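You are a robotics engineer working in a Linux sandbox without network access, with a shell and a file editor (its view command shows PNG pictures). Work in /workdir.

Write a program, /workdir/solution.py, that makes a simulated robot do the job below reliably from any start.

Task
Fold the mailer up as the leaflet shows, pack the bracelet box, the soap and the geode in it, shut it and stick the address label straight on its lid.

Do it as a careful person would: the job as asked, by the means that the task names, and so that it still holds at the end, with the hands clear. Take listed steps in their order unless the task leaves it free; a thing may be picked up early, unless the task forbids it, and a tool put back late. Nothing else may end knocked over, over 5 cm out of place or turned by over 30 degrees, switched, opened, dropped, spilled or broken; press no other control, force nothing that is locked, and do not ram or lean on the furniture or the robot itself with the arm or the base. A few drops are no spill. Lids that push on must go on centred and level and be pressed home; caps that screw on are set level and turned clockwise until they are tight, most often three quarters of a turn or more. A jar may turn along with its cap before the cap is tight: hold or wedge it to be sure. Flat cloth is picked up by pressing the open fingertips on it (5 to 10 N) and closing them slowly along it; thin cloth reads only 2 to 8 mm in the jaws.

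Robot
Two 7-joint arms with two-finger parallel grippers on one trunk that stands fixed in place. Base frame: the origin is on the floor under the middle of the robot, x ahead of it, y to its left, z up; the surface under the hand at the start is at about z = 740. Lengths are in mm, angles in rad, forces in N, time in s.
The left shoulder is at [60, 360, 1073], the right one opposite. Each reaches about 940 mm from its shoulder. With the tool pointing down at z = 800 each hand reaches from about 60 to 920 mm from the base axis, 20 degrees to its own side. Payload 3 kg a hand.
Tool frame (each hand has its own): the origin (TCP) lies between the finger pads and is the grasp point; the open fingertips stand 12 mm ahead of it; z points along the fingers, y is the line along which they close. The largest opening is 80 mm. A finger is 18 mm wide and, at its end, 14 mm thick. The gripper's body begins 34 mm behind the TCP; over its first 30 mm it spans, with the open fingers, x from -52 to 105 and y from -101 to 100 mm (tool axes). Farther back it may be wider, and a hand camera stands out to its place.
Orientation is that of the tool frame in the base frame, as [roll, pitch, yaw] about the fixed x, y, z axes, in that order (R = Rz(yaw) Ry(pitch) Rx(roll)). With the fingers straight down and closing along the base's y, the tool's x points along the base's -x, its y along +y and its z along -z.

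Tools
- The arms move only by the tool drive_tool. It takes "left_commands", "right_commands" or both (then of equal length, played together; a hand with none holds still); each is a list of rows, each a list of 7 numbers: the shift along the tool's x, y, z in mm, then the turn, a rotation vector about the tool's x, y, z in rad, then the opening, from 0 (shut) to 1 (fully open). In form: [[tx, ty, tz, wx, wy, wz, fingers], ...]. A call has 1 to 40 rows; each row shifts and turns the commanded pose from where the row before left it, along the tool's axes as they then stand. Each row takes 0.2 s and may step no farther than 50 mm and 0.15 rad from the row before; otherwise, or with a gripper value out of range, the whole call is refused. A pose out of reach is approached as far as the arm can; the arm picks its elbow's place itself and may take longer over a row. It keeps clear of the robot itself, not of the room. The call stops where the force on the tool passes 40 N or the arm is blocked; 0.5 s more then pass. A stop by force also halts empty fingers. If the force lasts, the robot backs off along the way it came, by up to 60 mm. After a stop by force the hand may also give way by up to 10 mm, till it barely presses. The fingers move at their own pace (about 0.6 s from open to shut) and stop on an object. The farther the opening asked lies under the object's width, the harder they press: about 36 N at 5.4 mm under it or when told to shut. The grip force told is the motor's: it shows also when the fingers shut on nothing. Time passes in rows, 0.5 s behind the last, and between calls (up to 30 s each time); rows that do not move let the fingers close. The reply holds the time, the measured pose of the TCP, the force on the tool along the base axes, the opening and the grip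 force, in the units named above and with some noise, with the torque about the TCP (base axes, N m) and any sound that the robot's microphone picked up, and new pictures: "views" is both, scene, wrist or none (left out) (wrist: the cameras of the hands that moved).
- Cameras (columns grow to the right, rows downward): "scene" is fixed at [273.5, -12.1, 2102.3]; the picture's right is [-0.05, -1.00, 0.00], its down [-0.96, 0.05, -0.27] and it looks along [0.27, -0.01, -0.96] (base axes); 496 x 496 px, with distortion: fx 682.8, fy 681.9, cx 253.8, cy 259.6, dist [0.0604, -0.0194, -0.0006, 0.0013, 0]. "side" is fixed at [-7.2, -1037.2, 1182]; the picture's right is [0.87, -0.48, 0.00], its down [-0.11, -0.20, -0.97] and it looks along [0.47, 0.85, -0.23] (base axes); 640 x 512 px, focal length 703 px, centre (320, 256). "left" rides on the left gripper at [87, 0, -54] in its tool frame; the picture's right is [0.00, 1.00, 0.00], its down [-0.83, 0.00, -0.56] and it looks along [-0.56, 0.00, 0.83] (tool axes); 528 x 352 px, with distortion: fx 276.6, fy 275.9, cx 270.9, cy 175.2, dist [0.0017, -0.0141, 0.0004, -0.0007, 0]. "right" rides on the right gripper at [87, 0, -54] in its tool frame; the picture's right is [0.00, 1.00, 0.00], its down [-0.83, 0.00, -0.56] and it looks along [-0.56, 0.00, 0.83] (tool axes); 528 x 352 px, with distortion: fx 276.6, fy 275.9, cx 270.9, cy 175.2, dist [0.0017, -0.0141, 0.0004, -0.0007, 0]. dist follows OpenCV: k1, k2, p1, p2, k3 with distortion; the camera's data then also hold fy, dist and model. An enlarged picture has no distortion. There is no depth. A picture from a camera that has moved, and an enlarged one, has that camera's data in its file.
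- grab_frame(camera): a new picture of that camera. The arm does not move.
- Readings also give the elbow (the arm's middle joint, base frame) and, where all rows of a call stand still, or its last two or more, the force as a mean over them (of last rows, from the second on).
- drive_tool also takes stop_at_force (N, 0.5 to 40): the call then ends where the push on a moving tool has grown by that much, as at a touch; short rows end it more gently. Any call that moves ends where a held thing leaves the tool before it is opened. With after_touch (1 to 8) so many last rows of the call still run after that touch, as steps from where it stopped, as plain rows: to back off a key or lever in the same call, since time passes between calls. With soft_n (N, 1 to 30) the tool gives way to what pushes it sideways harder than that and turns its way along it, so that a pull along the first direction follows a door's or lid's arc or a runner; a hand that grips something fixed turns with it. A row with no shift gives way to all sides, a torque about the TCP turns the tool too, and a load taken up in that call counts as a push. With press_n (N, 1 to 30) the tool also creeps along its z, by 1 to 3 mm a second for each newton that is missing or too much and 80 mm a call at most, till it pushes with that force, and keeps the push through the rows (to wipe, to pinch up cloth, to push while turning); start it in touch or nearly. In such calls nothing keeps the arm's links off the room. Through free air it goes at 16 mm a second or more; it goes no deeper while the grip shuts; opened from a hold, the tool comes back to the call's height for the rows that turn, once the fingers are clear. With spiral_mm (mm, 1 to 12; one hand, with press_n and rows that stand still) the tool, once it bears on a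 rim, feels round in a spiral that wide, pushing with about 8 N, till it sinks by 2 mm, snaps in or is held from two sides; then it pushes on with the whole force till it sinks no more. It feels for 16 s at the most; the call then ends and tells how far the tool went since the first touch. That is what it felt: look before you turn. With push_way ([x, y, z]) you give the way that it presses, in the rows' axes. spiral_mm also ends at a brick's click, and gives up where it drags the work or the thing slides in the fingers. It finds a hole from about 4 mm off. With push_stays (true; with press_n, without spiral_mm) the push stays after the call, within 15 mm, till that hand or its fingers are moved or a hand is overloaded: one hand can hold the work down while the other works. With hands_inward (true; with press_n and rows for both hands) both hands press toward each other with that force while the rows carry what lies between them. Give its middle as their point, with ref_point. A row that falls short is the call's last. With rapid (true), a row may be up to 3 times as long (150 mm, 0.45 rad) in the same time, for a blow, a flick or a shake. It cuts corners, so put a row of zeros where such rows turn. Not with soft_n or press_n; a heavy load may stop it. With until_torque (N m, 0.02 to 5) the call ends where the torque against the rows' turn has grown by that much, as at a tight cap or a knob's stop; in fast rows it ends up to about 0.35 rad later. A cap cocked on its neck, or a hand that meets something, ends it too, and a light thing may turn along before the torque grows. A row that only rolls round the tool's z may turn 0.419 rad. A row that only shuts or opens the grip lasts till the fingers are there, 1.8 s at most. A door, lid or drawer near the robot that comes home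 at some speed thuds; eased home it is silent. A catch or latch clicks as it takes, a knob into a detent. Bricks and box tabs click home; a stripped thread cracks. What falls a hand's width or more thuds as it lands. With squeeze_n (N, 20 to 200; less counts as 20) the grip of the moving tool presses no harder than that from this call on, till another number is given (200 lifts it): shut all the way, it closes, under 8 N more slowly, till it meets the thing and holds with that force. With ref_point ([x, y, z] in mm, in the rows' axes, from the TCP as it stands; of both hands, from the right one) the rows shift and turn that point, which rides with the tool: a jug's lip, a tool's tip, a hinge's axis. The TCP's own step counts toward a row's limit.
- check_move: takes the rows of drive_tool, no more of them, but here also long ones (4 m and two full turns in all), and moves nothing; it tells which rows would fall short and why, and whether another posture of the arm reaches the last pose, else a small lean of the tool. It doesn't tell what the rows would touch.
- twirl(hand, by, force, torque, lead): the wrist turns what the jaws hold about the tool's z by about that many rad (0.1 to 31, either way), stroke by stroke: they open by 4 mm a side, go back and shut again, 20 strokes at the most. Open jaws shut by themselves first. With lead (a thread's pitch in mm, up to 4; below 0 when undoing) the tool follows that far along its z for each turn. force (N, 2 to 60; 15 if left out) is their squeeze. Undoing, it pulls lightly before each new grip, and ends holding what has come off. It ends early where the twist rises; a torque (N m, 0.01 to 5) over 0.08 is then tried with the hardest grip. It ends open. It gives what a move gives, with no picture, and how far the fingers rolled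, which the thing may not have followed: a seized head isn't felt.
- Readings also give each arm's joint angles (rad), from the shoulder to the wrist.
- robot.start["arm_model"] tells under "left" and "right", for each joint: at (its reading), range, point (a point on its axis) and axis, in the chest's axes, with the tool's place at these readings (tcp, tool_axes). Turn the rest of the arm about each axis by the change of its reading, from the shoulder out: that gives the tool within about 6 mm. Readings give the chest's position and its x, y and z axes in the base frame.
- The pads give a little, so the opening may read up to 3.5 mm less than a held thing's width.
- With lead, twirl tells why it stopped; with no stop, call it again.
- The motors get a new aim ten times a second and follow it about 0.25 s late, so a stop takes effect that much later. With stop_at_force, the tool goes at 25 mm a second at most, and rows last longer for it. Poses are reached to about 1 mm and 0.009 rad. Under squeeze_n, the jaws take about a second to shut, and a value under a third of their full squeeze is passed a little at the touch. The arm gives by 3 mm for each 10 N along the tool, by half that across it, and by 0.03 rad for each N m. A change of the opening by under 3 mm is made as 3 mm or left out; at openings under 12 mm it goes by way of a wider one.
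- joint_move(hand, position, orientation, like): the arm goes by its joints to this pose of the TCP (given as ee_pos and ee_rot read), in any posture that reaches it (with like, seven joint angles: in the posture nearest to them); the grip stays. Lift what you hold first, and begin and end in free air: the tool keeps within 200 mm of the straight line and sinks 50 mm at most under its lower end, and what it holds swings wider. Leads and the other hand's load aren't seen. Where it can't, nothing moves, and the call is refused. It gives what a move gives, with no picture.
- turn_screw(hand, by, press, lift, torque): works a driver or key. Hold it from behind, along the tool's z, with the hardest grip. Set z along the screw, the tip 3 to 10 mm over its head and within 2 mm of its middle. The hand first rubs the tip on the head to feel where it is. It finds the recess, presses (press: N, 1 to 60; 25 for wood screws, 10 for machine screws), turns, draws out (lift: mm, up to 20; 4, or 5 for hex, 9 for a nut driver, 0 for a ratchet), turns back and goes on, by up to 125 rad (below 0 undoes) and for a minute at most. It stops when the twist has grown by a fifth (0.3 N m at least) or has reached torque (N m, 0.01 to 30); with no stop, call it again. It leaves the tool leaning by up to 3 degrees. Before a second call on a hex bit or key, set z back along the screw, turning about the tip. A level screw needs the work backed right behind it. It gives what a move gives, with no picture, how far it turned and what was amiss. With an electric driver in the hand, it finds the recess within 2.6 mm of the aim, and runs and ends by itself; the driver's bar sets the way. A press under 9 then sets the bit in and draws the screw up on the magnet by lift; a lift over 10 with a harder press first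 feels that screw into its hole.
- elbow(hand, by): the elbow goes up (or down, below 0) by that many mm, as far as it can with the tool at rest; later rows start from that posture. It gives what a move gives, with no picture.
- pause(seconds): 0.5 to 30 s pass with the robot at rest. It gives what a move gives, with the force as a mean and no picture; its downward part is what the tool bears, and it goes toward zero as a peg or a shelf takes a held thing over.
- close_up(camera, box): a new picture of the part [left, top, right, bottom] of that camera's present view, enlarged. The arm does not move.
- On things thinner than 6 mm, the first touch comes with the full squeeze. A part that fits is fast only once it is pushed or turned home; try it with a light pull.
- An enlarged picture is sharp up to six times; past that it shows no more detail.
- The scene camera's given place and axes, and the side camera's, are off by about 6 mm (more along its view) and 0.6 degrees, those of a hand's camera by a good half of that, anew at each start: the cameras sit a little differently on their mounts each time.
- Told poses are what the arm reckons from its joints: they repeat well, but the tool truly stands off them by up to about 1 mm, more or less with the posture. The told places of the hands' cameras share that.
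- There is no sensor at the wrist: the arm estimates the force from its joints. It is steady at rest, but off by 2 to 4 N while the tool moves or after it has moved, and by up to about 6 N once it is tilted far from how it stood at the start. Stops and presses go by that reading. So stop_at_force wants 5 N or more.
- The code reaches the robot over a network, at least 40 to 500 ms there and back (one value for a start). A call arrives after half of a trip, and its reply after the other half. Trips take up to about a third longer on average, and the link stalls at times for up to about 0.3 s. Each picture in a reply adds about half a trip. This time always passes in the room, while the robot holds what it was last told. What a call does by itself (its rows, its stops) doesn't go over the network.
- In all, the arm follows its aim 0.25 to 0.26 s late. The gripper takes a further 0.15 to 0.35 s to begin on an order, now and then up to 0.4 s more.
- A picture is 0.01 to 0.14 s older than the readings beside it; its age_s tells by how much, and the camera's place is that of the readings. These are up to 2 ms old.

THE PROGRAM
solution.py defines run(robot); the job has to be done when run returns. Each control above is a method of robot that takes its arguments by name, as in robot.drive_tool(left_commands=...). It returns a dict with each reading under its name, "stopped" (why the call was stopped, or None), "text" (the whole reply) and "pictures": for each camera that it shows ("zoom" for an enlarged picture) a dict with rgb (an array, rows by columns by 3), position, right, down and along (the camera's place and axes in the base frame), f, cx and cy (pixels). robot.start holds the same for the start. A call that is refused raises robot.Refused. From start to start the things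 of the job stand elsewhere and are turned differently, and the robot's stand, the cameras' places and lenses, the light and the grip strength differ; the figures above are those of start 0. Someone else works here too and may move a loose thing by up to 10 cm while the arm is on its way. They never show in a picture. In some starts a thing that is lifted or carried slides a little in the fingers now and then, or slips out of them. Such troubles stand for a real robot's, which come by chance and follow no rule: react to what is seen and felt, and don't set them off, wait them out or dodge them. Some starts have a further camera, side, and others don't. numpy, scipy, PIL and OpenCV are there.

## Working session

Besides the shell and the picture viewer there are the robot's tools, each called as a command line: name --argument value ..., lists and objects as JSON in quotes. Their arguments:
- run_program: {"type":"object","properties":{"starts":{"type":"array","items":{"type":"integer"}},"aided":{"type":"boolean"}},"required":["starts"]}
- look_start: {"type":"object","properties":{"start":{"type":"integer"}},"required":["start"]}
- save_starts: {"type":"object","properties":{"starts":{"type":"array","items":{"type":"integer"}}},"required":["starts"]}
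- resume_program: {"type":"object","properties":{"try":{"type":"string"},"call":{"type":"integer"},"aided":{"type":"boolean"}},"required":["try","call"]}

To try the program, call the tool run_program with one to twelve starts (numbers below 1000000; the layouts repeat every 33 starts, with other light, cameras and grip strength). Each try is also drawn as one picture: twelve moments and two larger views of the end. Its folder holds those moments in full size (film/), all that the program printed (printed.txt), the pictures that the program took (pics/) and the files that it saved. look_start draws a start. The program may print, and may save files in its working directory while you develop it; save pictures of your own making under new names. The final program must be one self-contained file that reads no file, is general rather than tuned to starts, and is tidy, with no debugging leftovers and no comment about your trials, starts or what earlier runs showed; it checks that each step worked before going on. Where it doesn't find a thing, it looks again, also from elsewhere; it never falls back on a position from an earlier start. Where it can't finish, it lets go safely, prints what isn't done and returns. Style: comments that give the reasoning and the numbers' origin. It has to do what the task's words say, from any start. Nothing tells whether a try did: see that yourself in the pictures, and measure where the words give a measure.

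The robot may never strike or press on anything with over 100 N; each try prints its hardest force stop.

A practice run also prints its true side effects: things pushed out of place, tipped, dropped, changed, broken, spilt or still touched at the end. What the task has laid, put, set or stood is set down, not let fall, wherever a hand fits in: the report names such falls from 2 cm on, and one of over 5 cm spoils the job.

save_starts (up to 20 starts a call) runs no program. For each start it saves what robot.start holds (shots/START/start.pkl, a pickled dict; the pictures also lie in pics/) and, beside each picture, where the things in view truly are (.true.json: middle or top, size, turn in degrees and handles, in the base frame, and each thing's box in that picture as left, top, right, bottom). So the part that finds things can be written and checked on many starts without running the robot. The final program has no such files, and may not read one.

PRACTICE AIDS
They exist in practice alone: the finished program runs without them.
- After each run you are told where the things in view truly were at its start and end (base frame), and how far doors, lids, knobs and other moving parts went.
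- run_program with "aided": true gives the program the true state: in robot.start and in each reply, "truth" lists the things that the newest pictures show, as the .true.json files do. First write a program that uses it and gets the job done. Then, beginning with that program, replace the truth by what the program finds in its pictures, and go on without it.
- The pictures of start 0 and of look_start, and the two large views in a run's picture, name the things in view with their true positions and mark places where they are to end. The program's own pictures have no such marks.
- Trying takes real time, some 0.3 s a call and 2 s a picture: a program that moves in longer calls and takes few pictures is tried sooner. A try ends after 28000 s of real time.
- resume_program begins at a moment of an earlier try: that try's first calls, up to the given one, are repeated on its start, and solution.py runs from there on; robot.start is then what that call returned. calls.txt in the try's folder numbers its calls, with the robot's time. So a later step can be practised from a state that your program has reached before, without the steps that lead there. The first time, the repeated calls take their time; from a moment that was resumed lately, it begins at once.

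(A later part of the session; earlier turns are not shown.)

```bash
cd /workdir && cat src/a_*.py src/c_*.py
```

```text
"""Folds a flat mailer, packs three goods in it, shuts it and sticks the address label on.

Lengths are in mm and angles in degrees. The mailer's frame has its origin on the table under
the middle of the base, u toward the right wall, v toward the lid and z up.

The mailer is followed by fitting a hinged model of it to its outline in the pictures. Each step
looks, acts, looks again and is repeated if the model does not show what the step was for.
"""
from itertools import islice

import cv2
import numpy as np
from scipy import ndimage
from scipy.spatial.transform import Rotation

HANDS = ('left', 'right')
HAND_ON = {-1: 'left', 1: 'right'}      # the hand on the -u and the +u side, lid away from the robot
OUTWARD = {'left': 1, 'right': -1}      # each hand's own side along the robot's y
SHOULDER = {'left': np.array([60., 360.]), 'right': np.array([60., -360.])}
TABLE = 740.                            # as told; the hands feel for it where a millimetre matters


class Trouble(Exception):
    """A step did not go as it should."""


class Knock(Trouble):
    """The robot stopped a move because a hand met something."""


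# ---------------------------------------------------------------- poses

def sin(a):
    return np.sin(np.radians(a))


def cos(a):
    return np.cos(np.radians(a))


def unit(a):
    return np.array([cos(a), sin(a)])


def bearing(d):
    return np.degrees(np.arctan2(d[1], d[0]))


def wrap(a, low=-180., span=360.):
    return (a - low) % span + low


def ramp(a, *knots):
    """Piecewise linear function of a through the points x0, y0, x1, y1, ..."""
    return float(np.interp(a, knots[0::2], knots[1::2]))


def rotation(vector):
    return cv2.Rodrigues(np.radians(np.asarray(vector, float)))[0]


def pose(p, R=np.eye(3)):
    M = np.eye(4)
    M[:3, :3], M[:3, 3] = R, p
    return M


def flat(x, y, yaw, z=TABLE):
    return pose([x, y, z], rotation([0, 0, yaw]))


def apply(M, points):
    return np.asarray(points, float) @ M[:3, :3].T + M[:3, 3]


def moved(M, shift):
    return pose(M[:3, 3] + shift, M[:3, :3])


def raised(M, dz):
    return moved(M, [0, 0, dz])


def down(camera, lean_to=0., lean=0.):
    """A hand that points down, its camera toward the bearing `camera`, its top leant toward `lean_to`."""
    return rotation(lean * np.array([-sin(lean_to), cos(lean_to), 0])) @ rotation([0, 0, camera]) @ np.diag([1., -1, -1])


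def tip(p, R, x=0., y=0.):
    """The tool pose that puts the point (x, y) of the fingertips' end plane at p."""
    return pose(np.asarray(p, float) - R @ [x, y, 12], R)


def finger_edge(p, R, toward, opening):
    """The tool pose that puts the outer bottom edge of the finger facing `toward` at p."""
    return tip(p, R, y=np.sign(R[:2, 1] @ toward) * (opening / 2 + 14))


def hand_balls(opening):
    """The hand as balls (x, y, z, radius) in the tool frame, sized from pictures of it."""
    balls = [(0, s * (opening / 2 + y), z, r) for s in (1, -1) for y, z, r in ((7, 3, 9), (10, -10, 9), (16, -25, 11))]
    balls += [(0, y, -54, 21) for y in np.linspace(-80, 80, 9)] + [(0, y, -82, 27) for y in np.linspace(-75, 75, 7)]
    balls += [(92, 0, -67, 19), (70, 0, -82, 9), (50, 0, -95, 9), (-40, 0, -65, 17), (-40, 0, -82, 17)]
    balls += [(3, -55, -135, 30), (0, 0, -135, 46), (0, 0, -170, 46), (0, 0, -205, 54), (0, 0, -245, 54)]
    return np.array(balls, float)


def box_distance(frame, half, points):
    q = np.abs((points - frame[:3, 3]) @ frame[:3, :3]) - half
    return np.linalg.norm(np.maximum(q, 0), axis=-1) + np.minimum(q.max(-1), 0)


# ---------------------------------------------------------------- the mailer's model

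CARD = 3.
SIDE = {-1: 'left ', 1: 'right '}


def cut_blank():
    """name: (parent, point on the crease, way out from the crease, outline), measured on the flat blank."""
    def both(half):
        return half + [(-u, v) for u, v in half[::-1]]
    panels = {
        'base': (None, None, None, both([(93, -54), (93, 54)])),
        'front': ('base', (0, -54), (0, -1), both([(90.5, -111.5), (90.5, -54)])),
        'back': ('base', (0, 54), (0, 1), both([(90.5, 54), (90.5, 111.5)])),
        'lid': ('back', (0, 111.5), (0, 1), both([(82.5, 111.5), (82.5, 215.5)])),
        'tuck': ('lid', (0, 215.5), (0, 1), both([(77, 215.5), (77, 245), (75.5, 253), (71, 260), (63, 265.2), (53, 266.8)]))}
    ear = [(90, 56.8), (135.2, 56.8), (139.2, 61), (139.2, 93.5), (114.3, 107.7), (90, 109.3)]
    wing = [(81.3, 114), (89.7, 115.2), (97.7, 118.8), (105.4, 124.5), (114.5, 134), (123.5, 146.5), (130.4, 158.5),
            (130.4, 191.5), (81.3, 209.2)]
    for s, side in SIDE.items():
        for name, parent, outline in (
                ('back ear', 'back', ear), ('front ear', 'front', [(u, -v) for u, v in ear]), ('wing', 'lid', wing),
                ('outer', 'base', [(93, -55.3), (151, -55.3), (151, 55.3), (93, 55.3)]),
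                ('top', side + 'outer', [(151, -51.2), (158, -51), (158, 51), (151, 51.2)]),
                ('inner', side + 'top', [(158, -51), (213.2, -47.9), (213.2, 47.9), (158, 51)])):
            panels[side + name] = (parent, (s * outline[0][0], 0), (s, 0), [(s * u, v) for u, v in outline])
    return panels


PANELS = cut_blank()
OUTLINE = {name: np.c_[panel[3], np.full(len(panel[3]), CARD / 2)] for name, panel in PANELS.items()}


def rim_samples(name):
    """Points along a panel's rim, with the rim's outward normal and whether the rim is a crease there."""
    corners = OUTLINE[name]
    creases = [(point, way) for other, (parent, point, way, _) in PANELS.items() if parent and name in (other, parent)]
    rows = []
    for a, b in zip(corners, np.roll(corners, -1, 0)):
        length = np.linalg.norm(b - a)
        normal = np.cross(b - a, [0, 0, 1]) / length
        normal *= np.sign(normal @ (a - corners.mean(0)))
        crease = any(abs(normal[:2] @ way) > .99 and abs((a[:2] - point) @ way) < 1.5 for point, way in creases)
        count = int(length // 6)
        rows += [[*(a + (b - a) * (i + .5) / count), *normal, crease] for i in range(count)]
    return np.array(rows)


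RIM = {name: rim_samples(name) for name in PANELS}
BLANK_POINTS = np.vstack([rim[::3, :3] for rim in RIM.values()])


def frame_of(state):
    """A mailer's state is a dict of x, y, yaw and the fold angle of each panel that is not flat."""
    return flat(state['x'], state['y'], state['yaw'])


def panel_frames(state):
    frames = {'base': frame_of(state)}
    for name, (parent, point, way, _) in PANELS.items():
        if parent:
            frames[name] = frames[parent]
            if state.get(name):
                R = rotation(np.array([way[1], -way[0], 0]) * state[name])
                hinge = np.array([*point, CARD / 2])
                frames[name] = frames[parent] @ pose(hinge - R @ hinge, R)
    return frames


def panel_boxes(state):
    return [(frame @ pose((OUTLINE[name].max(0) + OUTLINE[name].min(0)) / 2), np.ptp(OUTLINE[name], axis=0) / 2 + [0, 0, CARD / 2])
            for name, frame in panel_frames(state).items()]


def middle_of(state):
    points = np.vstack([apply(frame, OUTLINE[name]) for name, frame in panel_frames(state).items()])
    return (points.max(0) + points.min(0)) / 2


# ---------------------------------------------------------------- the room

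class Room:
    """What is known to stand on the table, and how far a hand is from it."""
    CELL = 5.
    GRID = plane((650, 0), 760, CELL, TABLE)
    CLUTTER_HEIGHT = 250.               # taken for whatever hides the table and is not part of the job

    def __init__(self):
        self.mailer = None
        self.label = None
        self.goods = {}
        self.edge = None
        self.clutter = None

    def chart(self, views):
        """Finds the table's front edge and how far each place is from where no view shows bare table."""
        x, y = self.GRID[..., 0], self.GRID[..., 1]
        bare = np.zeros(x.shape, bool)
        for view in views:
            wood = (view.red > .05) & (view.red < .25) & (view.blue > -.5) & (view.light > .25)
            wood &= view.red + view.blue < -.05         # the floor is redder than the table
            bare |= view.sample((wood & view.clear) | view.teal, self.GRID) > .5
        share = ndimage.minimum_filter1d(bare[:, (y[0] > -200) & (y[0] < 450)].mean(1), 13, origin=-6)
        self.edge = float(x[np.argmax(share > .6), 0])
        for centre, radius in [(good[:2, 3], 75) for good in self.goods.values()] + [(self.feeder()[0][:2, 3], 135)]:
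            bare |= np.hypot(x - centre[0], y - centre[1]) < radius
        bare |= (x < self.edge + 25) | (y < self.label[1, 3]) & (x < self.label[0, 3] + 120)
        hidden = ndimage.binary_opening(~ndimage.binary_opening(bare, iterations=2), iterations=2)
        self.clutter = ndimage.distance_transform_edt(~hidden) * self.CELL

    def feeder(self):
        """The feeder's box, lengthened by the label that stands out of it."""
        overhang = LABEL[1] / 2
        return (self.label @ pose([(FEEDER[0] - overhang) / 2, 0, -FEEDER[2] / 2]),
                np.array([FEEDER[0] + overhang, FEEDER[1], FEEDER[2]]) / 2)

    def fixed_gaps(self, points):
        """Distances from the things that must stay where they are."""
        gaps = np.full(points.shape[:-1], 1e3)
        if self.label is not None:
            gaps = box_distance(*self.feeder(), points)
        if self.clutter is not None:
            cells = np.clip(np.rint((points[..., :2] - self.GRID[0, 0, :2]) / self.CELL).astype(int), 0, len(self.GRID) - 1)
            over = np.maximum(points[..., 2] - TABLE - self.CLUTTER_HEIGHT, 0)
            gaps = np.minimum(gaps, np.hypot(self.clutter[cells[..., 0], cells[..., 1]], over))
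        return gaps

    def goods_gaps(self, points, but=None):
        gaps = np.full(points.shape[:-1], 1e3)
        for name, frame in self.goods.items():
            if name != but:
                half = np.array(GOODS[name]) / 2
                gaps = np.minimum(gaps, box_distance(raised(frame, half[2]), half, points))
        return gaps

    def gaps(self, balls):
        """The least distance from anything, for each set of balls."""
        points = balls[..., :3]
        gaps = np.minimum.reduce([self.fixed_gaps(points), self.goods_gaps(points), points[..., 2] - TABLE])
        for frame, half in panel_boxes(self.mailer) if self.mailer else ():
            gaps = np.minimum(gaps, box_distance(frame, half, points))
        return (gaps - balls[..., 3]).min(-1)


def balls_at(P, opening, load=None):
    balls = hand_balls(opening) if load is None else np.vstack([hand_balls(opening), load])
    return np.c_[apply(P, balls[:, :3]), balls[:, 3]]


def gaps_between(a, b):
    apart = np.linalg.norm(a[..., :, None, :3] - b[..., None, :, :3], axis=-1)
    return (apart - a[..., :, None, 3] - b[..., None, :, 3]).min((-1, -2))


# ---------------------------------------------------------------- the arms

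def turn_between(A, B):
    return Rotation.from_matrix(A[:3, :3].T @ B[:3, :3]).as_rotvec()


def blend(hand, A, B):
    """Poses from A to B, 12 mm and 2.5 degrees apart at most, rolling the way that the wrist can."""
    def parts(P):
        top = -P[:3, 2]
        lean = np.degrees(np.arccos(np.clip(top[2], -1, 1))) * np.r_[unit(bearing(top) + 90), 0]
        camera = bearing(rotation(-lean) @ P[:3, 0])
        return np.r_[P[:3, 3], lean, wrap(camera, -40 if hand == 'left' else 40)]     # the last joint's range
    a, b = parts(A), parts(B)
    count = max(np.linalg.norm(b[:3] - a[:3]) / 12, (np.linalg.norm(b[3:6] - a[3:6]) + abs(b[6] - a[6])) / 2.5, 1)
    return [pose(p[:3], rotation(p[3:6]) @ down(p[6])) for p in np.linspace(a, b, int(np.ceil(count)) + 1)[1:]]


class Arms:
    """Drives the hands: along given paths for the work, round obstacles in between."""

    def __init__(self, robot, room):
        self.robot, self.room = robot, room
        self.readings = dict(robot.start)
        self.jaws = {hand: min(80., self.opening(hand)) for hand in HANDS}
        self.aim = {hand: self.pose(hand) for hand in HANDS}
        self.load = dict.fromkeys(HANDS)            # balls round what a hand carries

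    def pose(self, hand):
        return pose(self.readings[hand + '_ee_pos'], Rotation.from_euler('xyz', self.readings[hand + '_ee_rot']).as_matrix())

    def opening(self, hand):
        return float(self.readings[hand + '_opening'])

    def give(self, hand):
        """How far the hand is held off its aim: the arm yields by about 0.4 mm for each newton."""
        return self.pose(hand)[:3, 3] - self.aim[hand][:3, 3]

    def balls(self, hand):
        return balls_at(self.pose(hand), self.opening(hand), self.load[hand])

    def forearm(self, hand):
        """Balls along the forearm, from the wrist's middle (fifth joint) toward the elbow (fourth)."""
        model = self.robot.start['arm_model'][hand]
        M, joints = pose(self.readings['chest position'], np.transpose(self.readings['chest axes'])), []
        for point, axis, at, angle in zip(model['point'], model['axis'], model['at'], self.readings[hand + '_joint angles']):
            joints.append(apply(M, point))
            R = rotation(np.degrees(angle - at) * np.array(axis))
            M = M @ pose(point - R @ point, R)
        return np.c_[np.linspace(joints[4], joints[3], 6), np.full(6, 80.)]      # with the room that the robot keeps

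    def note(self, reply):
        self.readings.update(reply)
        return reply

    def pause(self, seconds):
        self.note(self.robot.pause(seconds=seconds))

    def rows(self, tracks, indices):
        """The robot's commands that lead from the present aim through these entries (pose, opening) of the tracks."""
        commands = {}
        for hand, track in tracks.items():
            A, commands[hand + '_commands'] = self.aim[hand], []
            for P, opening in (track[min(index, len(track) - 1)] for index in indices):
                row = *A[:3, :3].T @ (P[:3, 3] - A[:3, 3]), *turn_between(A, P), opening / 80
                commands[hand + '_commands'].append([float(c) for c in row])
                A = P
        return commands

    def play(self, tracks, **options):
        """Drives along the tracks, one entry a row. Returns whether a held thing left the fingers."""
        length = max(map(len, tracks.values()))
        for first in range(0, length, 40):
            indices = range(first, min(first + 40, length))
            reply = self.note(self.robot.drive_tool(**self.rows(tracks, indices), **options))
            for hand, track in tracks.items():
                self.aim[hand], self.jaws[hand] = track[min(indices[-1], len(track) - 1)]
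            short = 'out of reach' in reply['text'] and max(np.linalg.norm(self.give(hand)) for hand in tracks) > 12
            if reply['stopped'] or short:
                if 'held thing' in (reply['stopped'] or ''):
                    self.aim.update({hand: self.pose(hand) for hand in tracks})
                    return True
                self.aim = {hand: self.pose(hand) for hand in HANDS}        # a stop slackens both arms
                raise Knock(reply['stopped']) if reply['stopped'] else Trouble('a hand did not reach its place')
        return False

    def can_play(self, tracks):
        length = max(map(len, tracks.values()))
        indices = np.linspace(length - 1, 0, min(length, 12), endpoint=False).astype(int)[::-1]
        return 'fall short' not in self.robot.check_move(**self.rows(tracks, indices))['text']

    def move(self, paths, step=10., jaws=None, **options):
        """Straight through the given poses, `step` mm a row, the hands keeping pace with each other."""
        paths = {hand: path if isinstance(path, list) else [path] for hand, path in paths.items()}
        jaws = {**self.jaws, **(jaws or {})}
        tracks = {hand: [] for hand in paths}
        at = dict(self.aim)
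        for index in range(max(map(len, paths.values()))):
            to = {hand: path[min(index, len(path) - 1)] for hand, path in paths.items()}
            count = int(np.ceil(max(max(np.linalg.norm(to[hand][:3, 3] - at[hand][:3, 3]) / step,
                                        np.linalg.norm(turn_between(at[hand], to[hand])) / .1, 1) for hand in paths)))
            for hand in paths:
                A, shift, turn = at[hand], to[hand][:3, 3] - at[hand][:3, 3], np.degrees(turn_between(at[hand], to[hand]))
                tracks[hand] += [(pose(A[:3, 3] + t * shift, A[:3, :3] @ rotation(t * turn)), jaws[hand])
                                 for t in np.arange(1, count + 1) / count]
            at = to
        if self.play(tracks, **options):
            # Card that slides out from between the fingers ends a call as a dropped thing does.
            if any(self.load[hand] is not None for hand in paths):
                raise Trouble('the thing slipped out of the fingers')
            self.move(at, step, jaws, **options)

    def grip(self, hand, opening, **options):
        self.move({hand: self.aim[hand]}, jaws={hand: opening}, **options)

    def land(self, places, depth):
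        """Comes down on the places, slowly at the end since the arm stops late, and aims `depth` below them."""
        self.move({hand: raised(P, 4.5) for hand, P in places.items()}, 8)
        aims = {**self.aim, **{hand: raised(P, -depth) for hand, P in places.items()}}
        try:
            self.move({hand: aims[hand] for hand in places}, 1.2 if depth < 3 else 1.5)
        except Knock:       # the table is so hard that even this touch can trip the force stop
            self.move(aims, 1.2)

    def feel(self, places):
        """Touches down on the places and returns by how much each lies higher than thought."""
        self.land(places, 2.5)
        for _ in range(2):
            short = {hand: raised(self.aim[hand], -1.5) for hand in places if self.give(hand)[2] < 1.2}
            if short:
                self.move(short, 1.5)
        return {hand: self.pose(hand)[2, 3] - P[2, 3] for hand, P in places.items()}

    def routes(self, hand, goal, opening, other=None):
        """Tracks to the goal that keep clear of the room and of the balls `other`: the roomy ones first, shortest first."""
        start, before = self.aim[hand], self.jaws[hand]

        def gaps(track):
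            balls = np.array([balls_at(P, jaws, self.load[hand]) for P, jaws in track])
            return np.minimum(self.room.gaps(balls), 1e3 if other is None else gaps_between(balls, other))

        def leg(A, B, jaws):
            track = [(P, jaws) for P in blend(hand, A, B)] if A is not B else []
            return track, gaps(track) if track else []

        def doors(P):
            """Ways out of a tight place: none, back along the fingers, up, and out to the hand's own side."""
            shifts = [-70 * P[:3, 2]] + [[0, OUTWARD[hand] * y, z] for y, z in ((0, 40), (0, 100), (0, 180), (0, 270), (120, 20), (140, 140))]
            return [P] + [moved(P, shift) for shift in shifts if P[2, 3] + shift[2] < TABLE + 400]

        if other is not None and gaps_between(balls_at(goal, opening), other) < 2:
            return
        ends = gaps([(start, before), (goal, opening)])
        ways = [(A, B, out, into) for ins in [[(B, leg(B, goal, opening)) for B in doors(goal)]]
                for A, out in ((A, leg(start, A, before)) for A in doors(start)) for B, into in ins]
        tight = []
        for A, B, out, into in sorted(ways, key=lambda way: 12 * len(way[2][0] + way[3][0]) + np.linalg.norm((way[0] - way[1])[:3, 3])):
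            legs = out, leg(A, B, opening), into
            track, found = [row for part in legs for row in part[0]], np.concatenate([part[1] for part in legs])
            # 25 mm are kept where possible; near its ends the way may be as tight as they are.
            need = np.repeat([min(25, ends[0] - 3), 25, min(25, ends[1] - 3)], [len(part[0]) for part in legs])
            index = np.arange(len(track))
            slack = (found - np.minimum.reduce([need, ends[0] - 3 + 3 * index, ends[1] - 3 + 3 * index[::-1]])).min()
            # A stop takes 0.25 s to act: 12 mm a row keeps a blow small; three times that only far from everything.
            near = ndimage.minimum_filter1d(found, 5) < 55
            track = [row for k, row in enumerate(track) if near[k] or k % 3 == 2 or k >= len(track) - 2]
            if slack >= 0:
                yield track
            elif found.min() >= min(2, ends.min() - 3):
                tight.append((slack, track))
        yield from (track for _, track in sorted(tight, key=lambda way: -way[0]))

    def travel(self, goals, jaws=None):
        """Takes the hands through free air to their goals, together if they can, else one after the other."""
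        jaws = {**self.jaws, **(jaws or {})}
        if len(goals) == 2:
            tracks = {hand: next(self.routes(hand, goals[hand], jaws[hand]), None) for hand in HANDS}
            if all(tracks.values()):
                length = max(map(len, tracks.values()))
                apart = gaps_between(*(np.array([balls_at(*tracks[hand][min(index, len(tracks[hand]) - 1)], self.load[hand])
                                                 for index in range(length)]) for hand in HANDS))
                if apart[-1] > 2 and apart.min() > min(45, apart[0] - 3, apart[-1] - 3) and self.can_play(tracks):
                    return self.arrive(tracks)

        def other(hand):
            return np.vstack([self.balls(opposite(hand)), self.forearm(opposite(hand))])
        for hand in sorted(goals, key=lambda hand: -gaps_between(balls_at(goals[hand], jaws[hand]), other(hand))):
            routes = islice(self.routes(hand, goals[hand], jaws[hand], other(hand)), 10)
            track = next((track for track in routes if self.can_play({hand: track})), None)
            if track is None:
                raise Trouble(f'no clear way for the {hand} hand')
            self.arrive({hand: track})

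    def arrive(self, tracks):
        """Plays the tracks, then counts on from where the hands truly are, so that the arm's standing error drops out."""
        if self.play(tracks):
            raise Trouble('the thing slipped out of the fingers')
        for attempt in range(3):
            self.aim.update({hand: self.pose(hand) for hand in tracks})
            off = {hand: max(np.linalg.norm(self.aim[hand][:3, 3] - track[-1][0][:3, 3]),
                             200 * np.linalg.norm(turn_between(self.aim[hand], track[-1][0]))) for hand, track in tracks.items()}
            if max(off.values()) < 5:
                return
            if max(off.values()) > 60 or attempt == 2:
                raise Trouble(f'the {max(off, key=off.get)} hand did not reach its place')
            self.move({hand: track[-1][0] for hand, track in tracks.items()}, 8)

    def withdraw(self):
        """Lets go of any card and draws both hands back along their fingers."""
        self.pause(.5)
        for hand in HANDS:
            self.aim[hand] = self.pose(hand)
            if self.room.gaps(self.balls(hand)) < 30:
                if self.load[hand] is None and 1 < self.opening(hand) < 20:
                    self.grip(hand, 30.)
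                self.move({hand: raised(self.aim[hand] @ pose([0, 0, -45]), 10)}, 5)
                self.aim[hand] = self.pose(hand)


def opposite(hand):
    return HANDS[hand == 'left']


def reach_left(hand, P):
    """How much farther the arm could stretch at this pose.

    Its wrist gets 720 mm from the shoulder and lies 207 mm behind the tool's origin, 88 mm off the tool's axis."""
    arm = P[:3, 3] - 207 * P[:3, 2] - [*SHOULDER[hand], 1073]
    return 720 - np.hypot(arm @ P[:3, 2], np.linalg.norm(np.cross(arm, P[:3, 2])) - 88)


def camera_pose(hand, target, side, elevation, distance):
    """The tool pose whose camera looks at the target from the bearing `side`, or as nearly so as the arm allows."""
    eye = np.asarray(target) + distance * np.r_[cos(elevation) * unit(side), sin(elevation)]
    eye[0] = max(eye[0], 300)                       # in front of the chest
    arm = eye[:2] - SHOULDER[hand]
    eye[:2] -= arm * max(0, 1 - 650 / np.linalg.norm(arm))
    side, elevation = bearing(eye - target), bearing([np.linalg.norm((eye - target)[:2]), eye[2] - target[2]])
    R = down(side, side, 56 - elevation)            # the camera looks 34 degrees off the fingers' line
    return pose(eye - R @ [87, 0, -54], R)
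```

```bash
cd /workdir && cat src/d_*.py src/f_*.py; cat dev/build.py dev/lg.sh
```

```text
# ---------------------------------------------------------------- hand poses in the mailer's frame

LID_CREASE = np.array([54., 59.])       # (v, z) of the lid's crease once the back wall stands
LID_TOP = 60.5
LID_LENGTH, TUCK_LENGTH, WALL_LENGTH = 104., 51.3, 57.5
SQUEEZE_JAWS = {'left': 0., 'right': 80.}
LABEL_PLACE = np.array([12., 2.])       # the leaflet shows the label a little right of the lid's middle


def holding(v, toward, lean):
    """Open fingertips on the flat card at v, the hand leant out of the way toward +v or -v."""
    return tip([0, v, CARD], down(90 * toward, 90 * toward, lean), x=8)


def underneath(v, z, toward, lean):
    """The upper edge of open fingertips at (v, z), reaching in under a panel from +v or -v."""
    return tip([0, v, z], down(90 * toward, 90 * toward, lean), x=-8)


def at_edge(crease, way, length, angle, push, opening):
    """A finger's flat side against the cut edge of a panel that stands at `angle`, aimed `push` into it."""
    radius = length - push
    point = [25, crease + way * (radius * cos(angle) + .9 * sin(angle)), CARD / 2 + radius * sin(angle) - .9 * cos(angle)]
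    return finger_edge(point, down(180), [0, -way], opening)


def under_front(angle, lean, overlap, length=WALL_LENGTH):
    """Fingers under the front wall, `overlap` past its edge."""
    edge = np.array([-54 - length * cos(angle) - 1.5 * sin(angle), 1.5 + length * sin(angle) - 1.5 * cos(angle)])
    slope = max(angle, 90 - lean)
    return underneath(*(edge + overlap * np.array([cos(slope), -sin(slope)])), -1, lean)


def under_back(angle, radius, most=50):
    """Fingers at an angle and radius about the back wall's crease, leant as far as the camera clears the table."""
    height = radius * sin(angle)
    return underneath(54 + radius * cos(angle), height, 1, min(most, ramp(height, 11, 24, 45, 43, 58, 50)))


def at_ear(s, t, angle, gap=0.):
    """Closed fingers behind an ear (s: side, t: 1 back, -1 front). Behind a back ear they dodge the lid's wing."""
    if t > 0:
        camera, lean_to, lean, z, offset = (np.interp(angle, (0, 45, 90, 135), values) for values in (
            (-45, -60, -75, -90), (-25, -30, -50, -70), (40, 38, 25, 25), (34, 34, 30, 22), (21, 16, 16, 15)))
    else:
        camera, lean_to, lean, z, offset = -90, 0, 12, ramp(angle, 0, 33, 135, 30), ramp(angle, 0, 15, 45, 17, 135, 15)
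    if s < 0:
        camera, lean_to = 180 - camera, 180 - lean_to
    point = np.array([90, 54 + .14 * z]) + 38 * unit(-angle) + (offset + gap) * unit(90 - angle)
    return tip([s * point[0], t * point[1], z], down(camera, lean_to, lean))


def beside_flap(s, u, z, lean=0., opening=80., v=0.):
    """The inward finger's outer edge at (u, z) on side s, the hand leant outward."""
    return finger_edge([s * u, v, z], down(-90, 90 - 90 * s, lean), [-s, 0], opening)


def past_flap_tip(outer, top, inner, overlap, lean):
    """(u, z) of a finger that lies against a side flap with these folds, `overlap` past its tip."""
    total = outer + top + inner
    return (np.array([93, 1.5]) + 58 * unit(outer) + 7 * unit(outer + top) + 55.2 * unit(total)
            + 1.5 * unit(total - 90) - overlap * unit(max(total, 90 - lean)))


def at_wing(s, angle, gap=0.):
    """Closed fingers, coming from the side, with their corner 37 mm out on a wing of the upright lid."""
    radius = ramp(angle, 0, 36, 30, 30, 60, 26, 90, 27, 120, 36, 150, 41)
    offset = ramp(angle, 0, 15.5, 30, 14, 60, 9, 90, 3, 120, 9, 150, 14) + gap
    point = np.array([81.3, 56]) + radius * unit(-angle) + offset * unit(90 - angle)
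    return tip([s * point[0], point[1], 122], down(90 - 90 * s, 90 - 90 * s, 70))


def astride_nose(rise, tuck, opening=None, lean=None):
    """One fingertip on the lid, which stands `rise` over shut, and one on the tuck flap. Also gives the opening."""
    def way(angle):
        return unit(180 - angle)
    on_lid = LID_CREASE + 75 * way(rise) + 1.5 * way(rise + 90)
    on_tuck = LID_CREASE + LID_LENGTH * way(rise) + 22 * way(rise - tuck) + 1.5 * way(rise - tuck + 90)
    opening = np.linalg.norm(on_lid - on_tuck) if opening is None else opening
    lean = bearing(on_lid - on_tuck) if lean is None else lean
    return tip([0, *(on_lid - opening / 2 * unit(lean))], down(180, -90, lean)), opening


def propping_lid(angle, u=55., radius=130.):
    """The left hand's closed fingers behind the open lid, at an angle and radius about its crease."""
    return tip([-u, *(LID_CREASE + radius * unit(angle))], down(180, 180, 55))


def at_label(skew, back, z):
    """In the label's frame: the right hand at its near right corner, turned `skew` from its length toward the robot.

    19 mm before the feeder the lower finger clears the peel bar; leant 52 degrees the hand clears the table."""
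    return tip([*([-19, -30] + back * unit(-90 - skew)), z], down(180 - skew, -90 - skew, 52))


def laying_label(skew, height, back=0.):
    """The right hand with the label's corner `height` over the lid and its far end at its place."""
    free = np.array([76, -42]) @ unit(-skew)        # how far the label stands out of the fingers
    corner = LABEL_PLACE + [32, -19] + (np.sqrt(free ** 2 - height ** 2) - free + back) * unit(-skew)
    return tip([*corner, LID_TOP + height], down(-90 - skew, -skew, 59))


# ---------------------------------------------------------------- where to work

def stance(poses, outline):
    return np.vstack([balls_at(P, opening) for P, opening in poses] + [np.c_[outline, np.zeros(len(outline))]])


# The farthest that hands and card stand out while the front and back walls are folded (lid to the left) ...
WALL_STANCE = stance([(at_edge(-54, -1, WALL_LENGTH, 0, -8, 0), 0), (under_front(17, 26, 8, 72), 80),
                      (under_front(70, 35, 10, 75), 80), (at_edge(215.5, 1, TUCK_LENGTH, 0, -8, 80), 80),
                      (underneath(285, 12, 1, 24), 80)], BLANK_POINTS)
# ... while the ears and side walls are (lid away from the robot), with the circle that the flaps sweep in the turn to there ...
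SIDE_STANCE = stance([(P, opening) for s in SIDE for P, opening in (
    (moved(at_ear(s, 1, 0, 16), [25 * s, 0, 0]), 0), (at_ear(s, 1, 45), 0), (beside_flap(s, 224, 0), 80),
    (beside_flap(s, 225, 52, 15, v=-14), 80))] + [(propping_lid(20, 125, 140), 0)],
    [[*(222 * unit(a)), 0] for a in (*range(-10, 110, 6), *range(170, 290, 6))])
# ... and while the box is packed, shut and labelled.
LID_STANCE = stance([(moved(at_wing(s, angle, 15), [u * s, 0, 0]), 0) for s in SIDE for angle in (0, 80) for u in (0, 45)]
                    + [(laying_label(0, 18, back), 13) for back in (0, 50)],
                    [[135 * s, v, 0] for s in SIDE for v in (-75, 110)])


def stance_gap(room, balls, frame):
    return (room.fixed_gaps(apply(frame, balls[:, :3])) - balls[:, 3]).min()


def work_place(room, balls, yaw, liked_y, ys):
    """The place on the table, within both arms' reach, that leaves the stance the most room."""
    nearest = max(470., room.edge + 75)
    liked_x = np.clip(room.edge + 130, 520, 570)

    def worth(place):
        gap = stance_gap(room, balls, flat(*place, yaw))
        return min(gap, 20) + .25 * min(gap, 45) - .05 * abs(place[0] - liked_x) - .04 * abs(place[1] - liked_y)
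    x, y = max(((x, y) for x in np.arange(nearest, max(nearest, 610) + 1, 10) for y in ys), key=worth)
    return {'x': x, 'y': float(y), 'yaw': float(yaw)}


def squeezes(sector):
    """Pairs of points on opposite edges (right hand's, left hand's) for a blank turned near `sector`."""
    if sector % 180:
        pairs = [((u, v), (-u, v)) for u, v in ((139.2, 78), (213.2, 0), (130.4, 175), (139.2, -78))]
    else:
        pairs = [((s * a, -111.5), (s * b, v)) for a, b, v in ((28, 28, 266.8), (50, 106, 202)) for s in SIDE]
    return [pair if sector in (-90, 0) else pair[::-1] for pair in pairs]


def squeezing(pair, push):
    """Both hands' poses with a finger's flat side on the table against each of a pair of edges.

    The right hand reaches over the card with open jaws and uses its outer finger: that keeps its body off the feeder.
    Both lean a little, since a fingertip that comes down flat jars the arm."""
    across = bearing(np.subtract(pair[1], pair[0]))
    return {'right': tip([*(pair[0] + push * unit(across)), .7], down(across + 90, across + 180, 3), y=-40),
            'left': tip([*(pair[1] - push * unit(across)), 0], down(across + 90, across + 180, 2), y=-14)}


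def squeeze_stance(pair):
    return stance([(P, SQUEEZE_JAWS[hand]) for hand, P in squeezing(pair, -9).items()], BLANK_POINTS[::2])


def between(a, b, count):
    """Frames of a blank that slides and turns about its centre of area from state a to state b."""
    centre = np.array([0, 60., 0])
    start, end = (apply(frame_of(state), centre) for state in (a, b))
    turn = wrap(b['yaw'] - a['yaw'])
    return [flat(*(start + t * (end - start))[:2], a['yaw'] + t * turn) @ pose(-centre) for t in np.linspace(0, 1, count)]


def slide_cost(room, frames, pair, mind_goods):
    balls = squeeze_stance(pair)
    points = np.array([apply(frame, balls[:, :3]) for frame in frames])
    gaps = np.minimum(room.fixed_gaps(points), room.goods_gaps(points)) if mind_goods else room.fixed_gaps(points)
    margins = [(gaps - balls[:, 3]).min(1), np.array([apply(frame, [0, 60, 0])[0] for frame in frames]) - room.edge - 35]
    for (hand, P), point in zip(squeezing(pair, -9).items(), pair):
        finger = np.array([apply(frame, [*point, 0])[0] for frame in frames])
        middle = np.array([(frame @ P)[:2, 3] for frame in frames])
        # Fingers stay on the table, in front of the trunk and within the 814 mm that an upright hand reaches.
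        margins += [finger - room.edge + 5, middle[:, 0] - 310, 800 - np.linalg.norm(middle - SHOULDER[hand], axis=1)]
    margins = np.array(margins)
    return (np.maximum(30 - margins, 0) ** 2 + 30 * np.maximum(6 - margins, 0) ** 2).sum(0).mean()


def plan_slides(room, start, goal, mind_goods=True):
    """Slides (pair of edges, end state) that take the flat blank to the goal, a quarter turn at most each."""
    yaw = wrap(start['yaw'])
    sign = int(np.sign(yaw))
    sectors = [sign * turn for turn in range(90 * int(np.ceil(max(abs(yaw) - 58, 0) / 90)), -1, -90)]

    def leg(a, b, sector, count):
        frames = between(a, b, count)
        cost, pair = min((slide_cost(room, frames, pair, mind_goods) + 10 * rank, pair)
                         for rank, pair in enumerate(squeezes(sector)))
        return cost + .002 * ((a['x'] - b['x']) ** 2 + (a['y'] - b['y']) ** 2), pair

    ways = [(0., start, [])]
    for sector in sectors:
        stops = [goal]
        if sector:
            stops = [{'x': x, 'y': y, 'yaw': sector - sign * turn} for turn in (35, 45, 55)
                     for x in room.edge + np.arange(60, 320, 30) for y in np.arange(-160., 240, 30)]
            stops = sorted(stops, key=lambda stop: leg(stop, stop, sector, 1)[0] + leg(stop, stop, sector - sign * 90, 1)[0] + .001 * sum(
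                (stop[k] - end[k]) ** 2 for k in 'xy' for end in (start, goal)))[:14]
        reached = []
        for stop in stops:
            options = [(cost, slides, leg(at, stop, sector, 9)) for cost, at, slides in ways]
            cost, slides, (more, pair) = min(options, key=lambda option: option[0] + option[2][0])
            reached.append((cost + more, stop, slides + [(pair, stop)]))
        ways = reached
    return ways[0][2]


def work_places(room):
    """Where the walls, the sides and the lid are folded. The feeder and the room's other things decide."""
    return {'walls': work_place(room, WALL_STANCE, 0, -70, range(-130, 150, 10)),
            'sides': work_place(room, SIDE_STANCE, -90, 30, range(-30, 210, 10)),
            'lid': work_place(room, LID_STANCE, -90, 30, range(-30, 210, 10))}


def ground_in_use(room, slides, places):
    """Distance of each place of the room's grid from where card or a low part of a hand will pass."""
    used = np.zeros(room.GRID.shape[:2], np.uint8)

    def mark(frame, balls):
        cells = (apply(frame, balls[:, :3])[:, 1::-1] - room.GRID[0, 0, 1::-1]) / room.CELL
        cv2.fillConvexPoly(used, cv2.convexHull(np.int32(cells[balls[:, 3] == 0])), 1)
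        for cell, ball in zip(cells, balls):
            if ball[2] - ball[3] < 32:
                cv2.circle(used, tuple(int(c) for c in cell), int(ball[3] / room.CELL + 1), 1, -1)
    at = room.mailer
    mark(frame_of(at), stance([], BLANK_POINTS))
    for pair, stop in slides:
        for frame in between(at, stop, 9):
            mark(frame, squeeze_stance(pair))
        at = stop
    for place, balls in zip(places.values(), (WALL_STANCE, SIDE_STANCE, LID_STANCE)):
        mark(frame_of(place), balls)
    return ndimage.distance_transform_edt(used == 0) * room.CELL


def parking_place(room, name, near, in_use):
    """Bare table out of the work's way, well within the left arm's reach and clear of the other goods."""
    points = room.GRID
    reach = np.linalg.norm(points[..., :2] - SHOULDER['left'], axis=-1)
    radius = np.hypot(*GOODS[name][:2]) / 2
    margin = np.minimum.reduce([
        in_use - radius, room.fixed_gaps(points) - 100, room.goods_gaps(points, name) - radius - 15,
        points[..., 0] - room.edge - radius + 10, 780 - reach, points[..., 0] - 330])
    worth = np.minimum(margin, 30) - .01 * np.linalg.norm(points[..., :2] - near, axis=-1)
    return points[np.unravel_index(np.argmax(worth), worth.shape)][:2]


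def run(robot):
    job = Job(robot)
    steps = job.steps()
    for index, step in enumerate(steps):
        if not job.attempt(*step):
            job.arms.withdraw()
            print('Not done:', ', '.join(what for what, *_ in steps[index:]))
            return
    print('Done: the mailer is folded, packed, shut and labelled.')
"""build.py [final] | [run=NNN step=K] [last=K] [tries=N] [trace=a,b]"""
import sys,glob,pickle,base64
src=''.join(open(f).read()+'\n' for f in sorted(glob.glob('/workdir/src/[a-f]_*.py')))
import re
src=re.sub(r'\n{4,}','\n\n\n',src).rstrip()+'\n'
if 'final' not in sys.argv:
    a=dict(x.split('=') for x in sys.argv[1:])
    state,first='',0
    if 'run' in a:
        d="/workdir/runs/"+a["run"].replace("/","_start") if "/" in a["run"] else glob.glob("/workdir/runs/"+a["run"]+"_*")[0]
        raw=open(f"{d}/state_{a['step']}.pkl",'rb').read(); first=pickle.loads(raw)['call']; state=base64.b64encode(raw).decode()
        print('resume',d.split('/')[-1],first)
    src+=f"\nFIRST_CALL={first}\nLAST_STEP={a.get('last',99)}\nMAX_TRIES={a.get('tries',9)}\nTRACE={[t for t in a.get('trace','').split(',') if t]}\nSPLIT={[t for t in a.get('split','').split(',') if t]}\nSTATE={state!r}\nARM_MODEL={pickle.load(open('/workdir/shots/0/start.pkl','rb'))['arm_model']!r}\n"+open('/workdir/dev/z_dev.py').read()
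compile(src,'solution.py','exec')
open('/workdir/solution.py','w').write(src)
#!/bin/bash
# lg.sh RUN[_startS] [STEP...]: summary of a run's log, or all calls of some steps
f=$(ls -d /workdir/runs/${1/\//_start}* | head -1)/log.txt; [[ $1 == */* ]] && f=/workdir/runs/${1/\//_start}/log.txt; shift
if [ -z "$1" ]; then grep -E "^====|LOOK|TROUBLE|RESULT False|STOP|SURVEY|heard|out of reach" $f | sed -E 's/np.float64//g; s/the force on the tool passed its limit//; s/ +/ /g; s/ \(from call ([0-9]+), ([0-9]+) s.*/ @\1 \2s/; s/lbe=90 lfe=90 //; s/rbe=90 rfe=90 //; s/lo=90 lt=93[^ ]* li=87[^ ]* //; s/ro=90 rt=93[^ ]* ri=87[^ ]* //; s/F=90 B=90 //; s/\[[0-9.]+s /[/' | cut -c1-${W:-230}
else for s in "$@"; do awk -v s="$s" '/^====/{p=($2==s)} p' $f | grep -v -E "grab_frame|close_up|CHECK|stand_by" | sed -E 's/ +/ /g; s/\[ /[/g; s/^([0-9]+) [0-9]+s [a-z_]+:/\1 /; s/>[a-z_]+:/>/g; s/ o80.0//g; s/([0-9]{3})\.[0-9]? /\1 /g' | cut -c1-${W:-200}; done; fi
```

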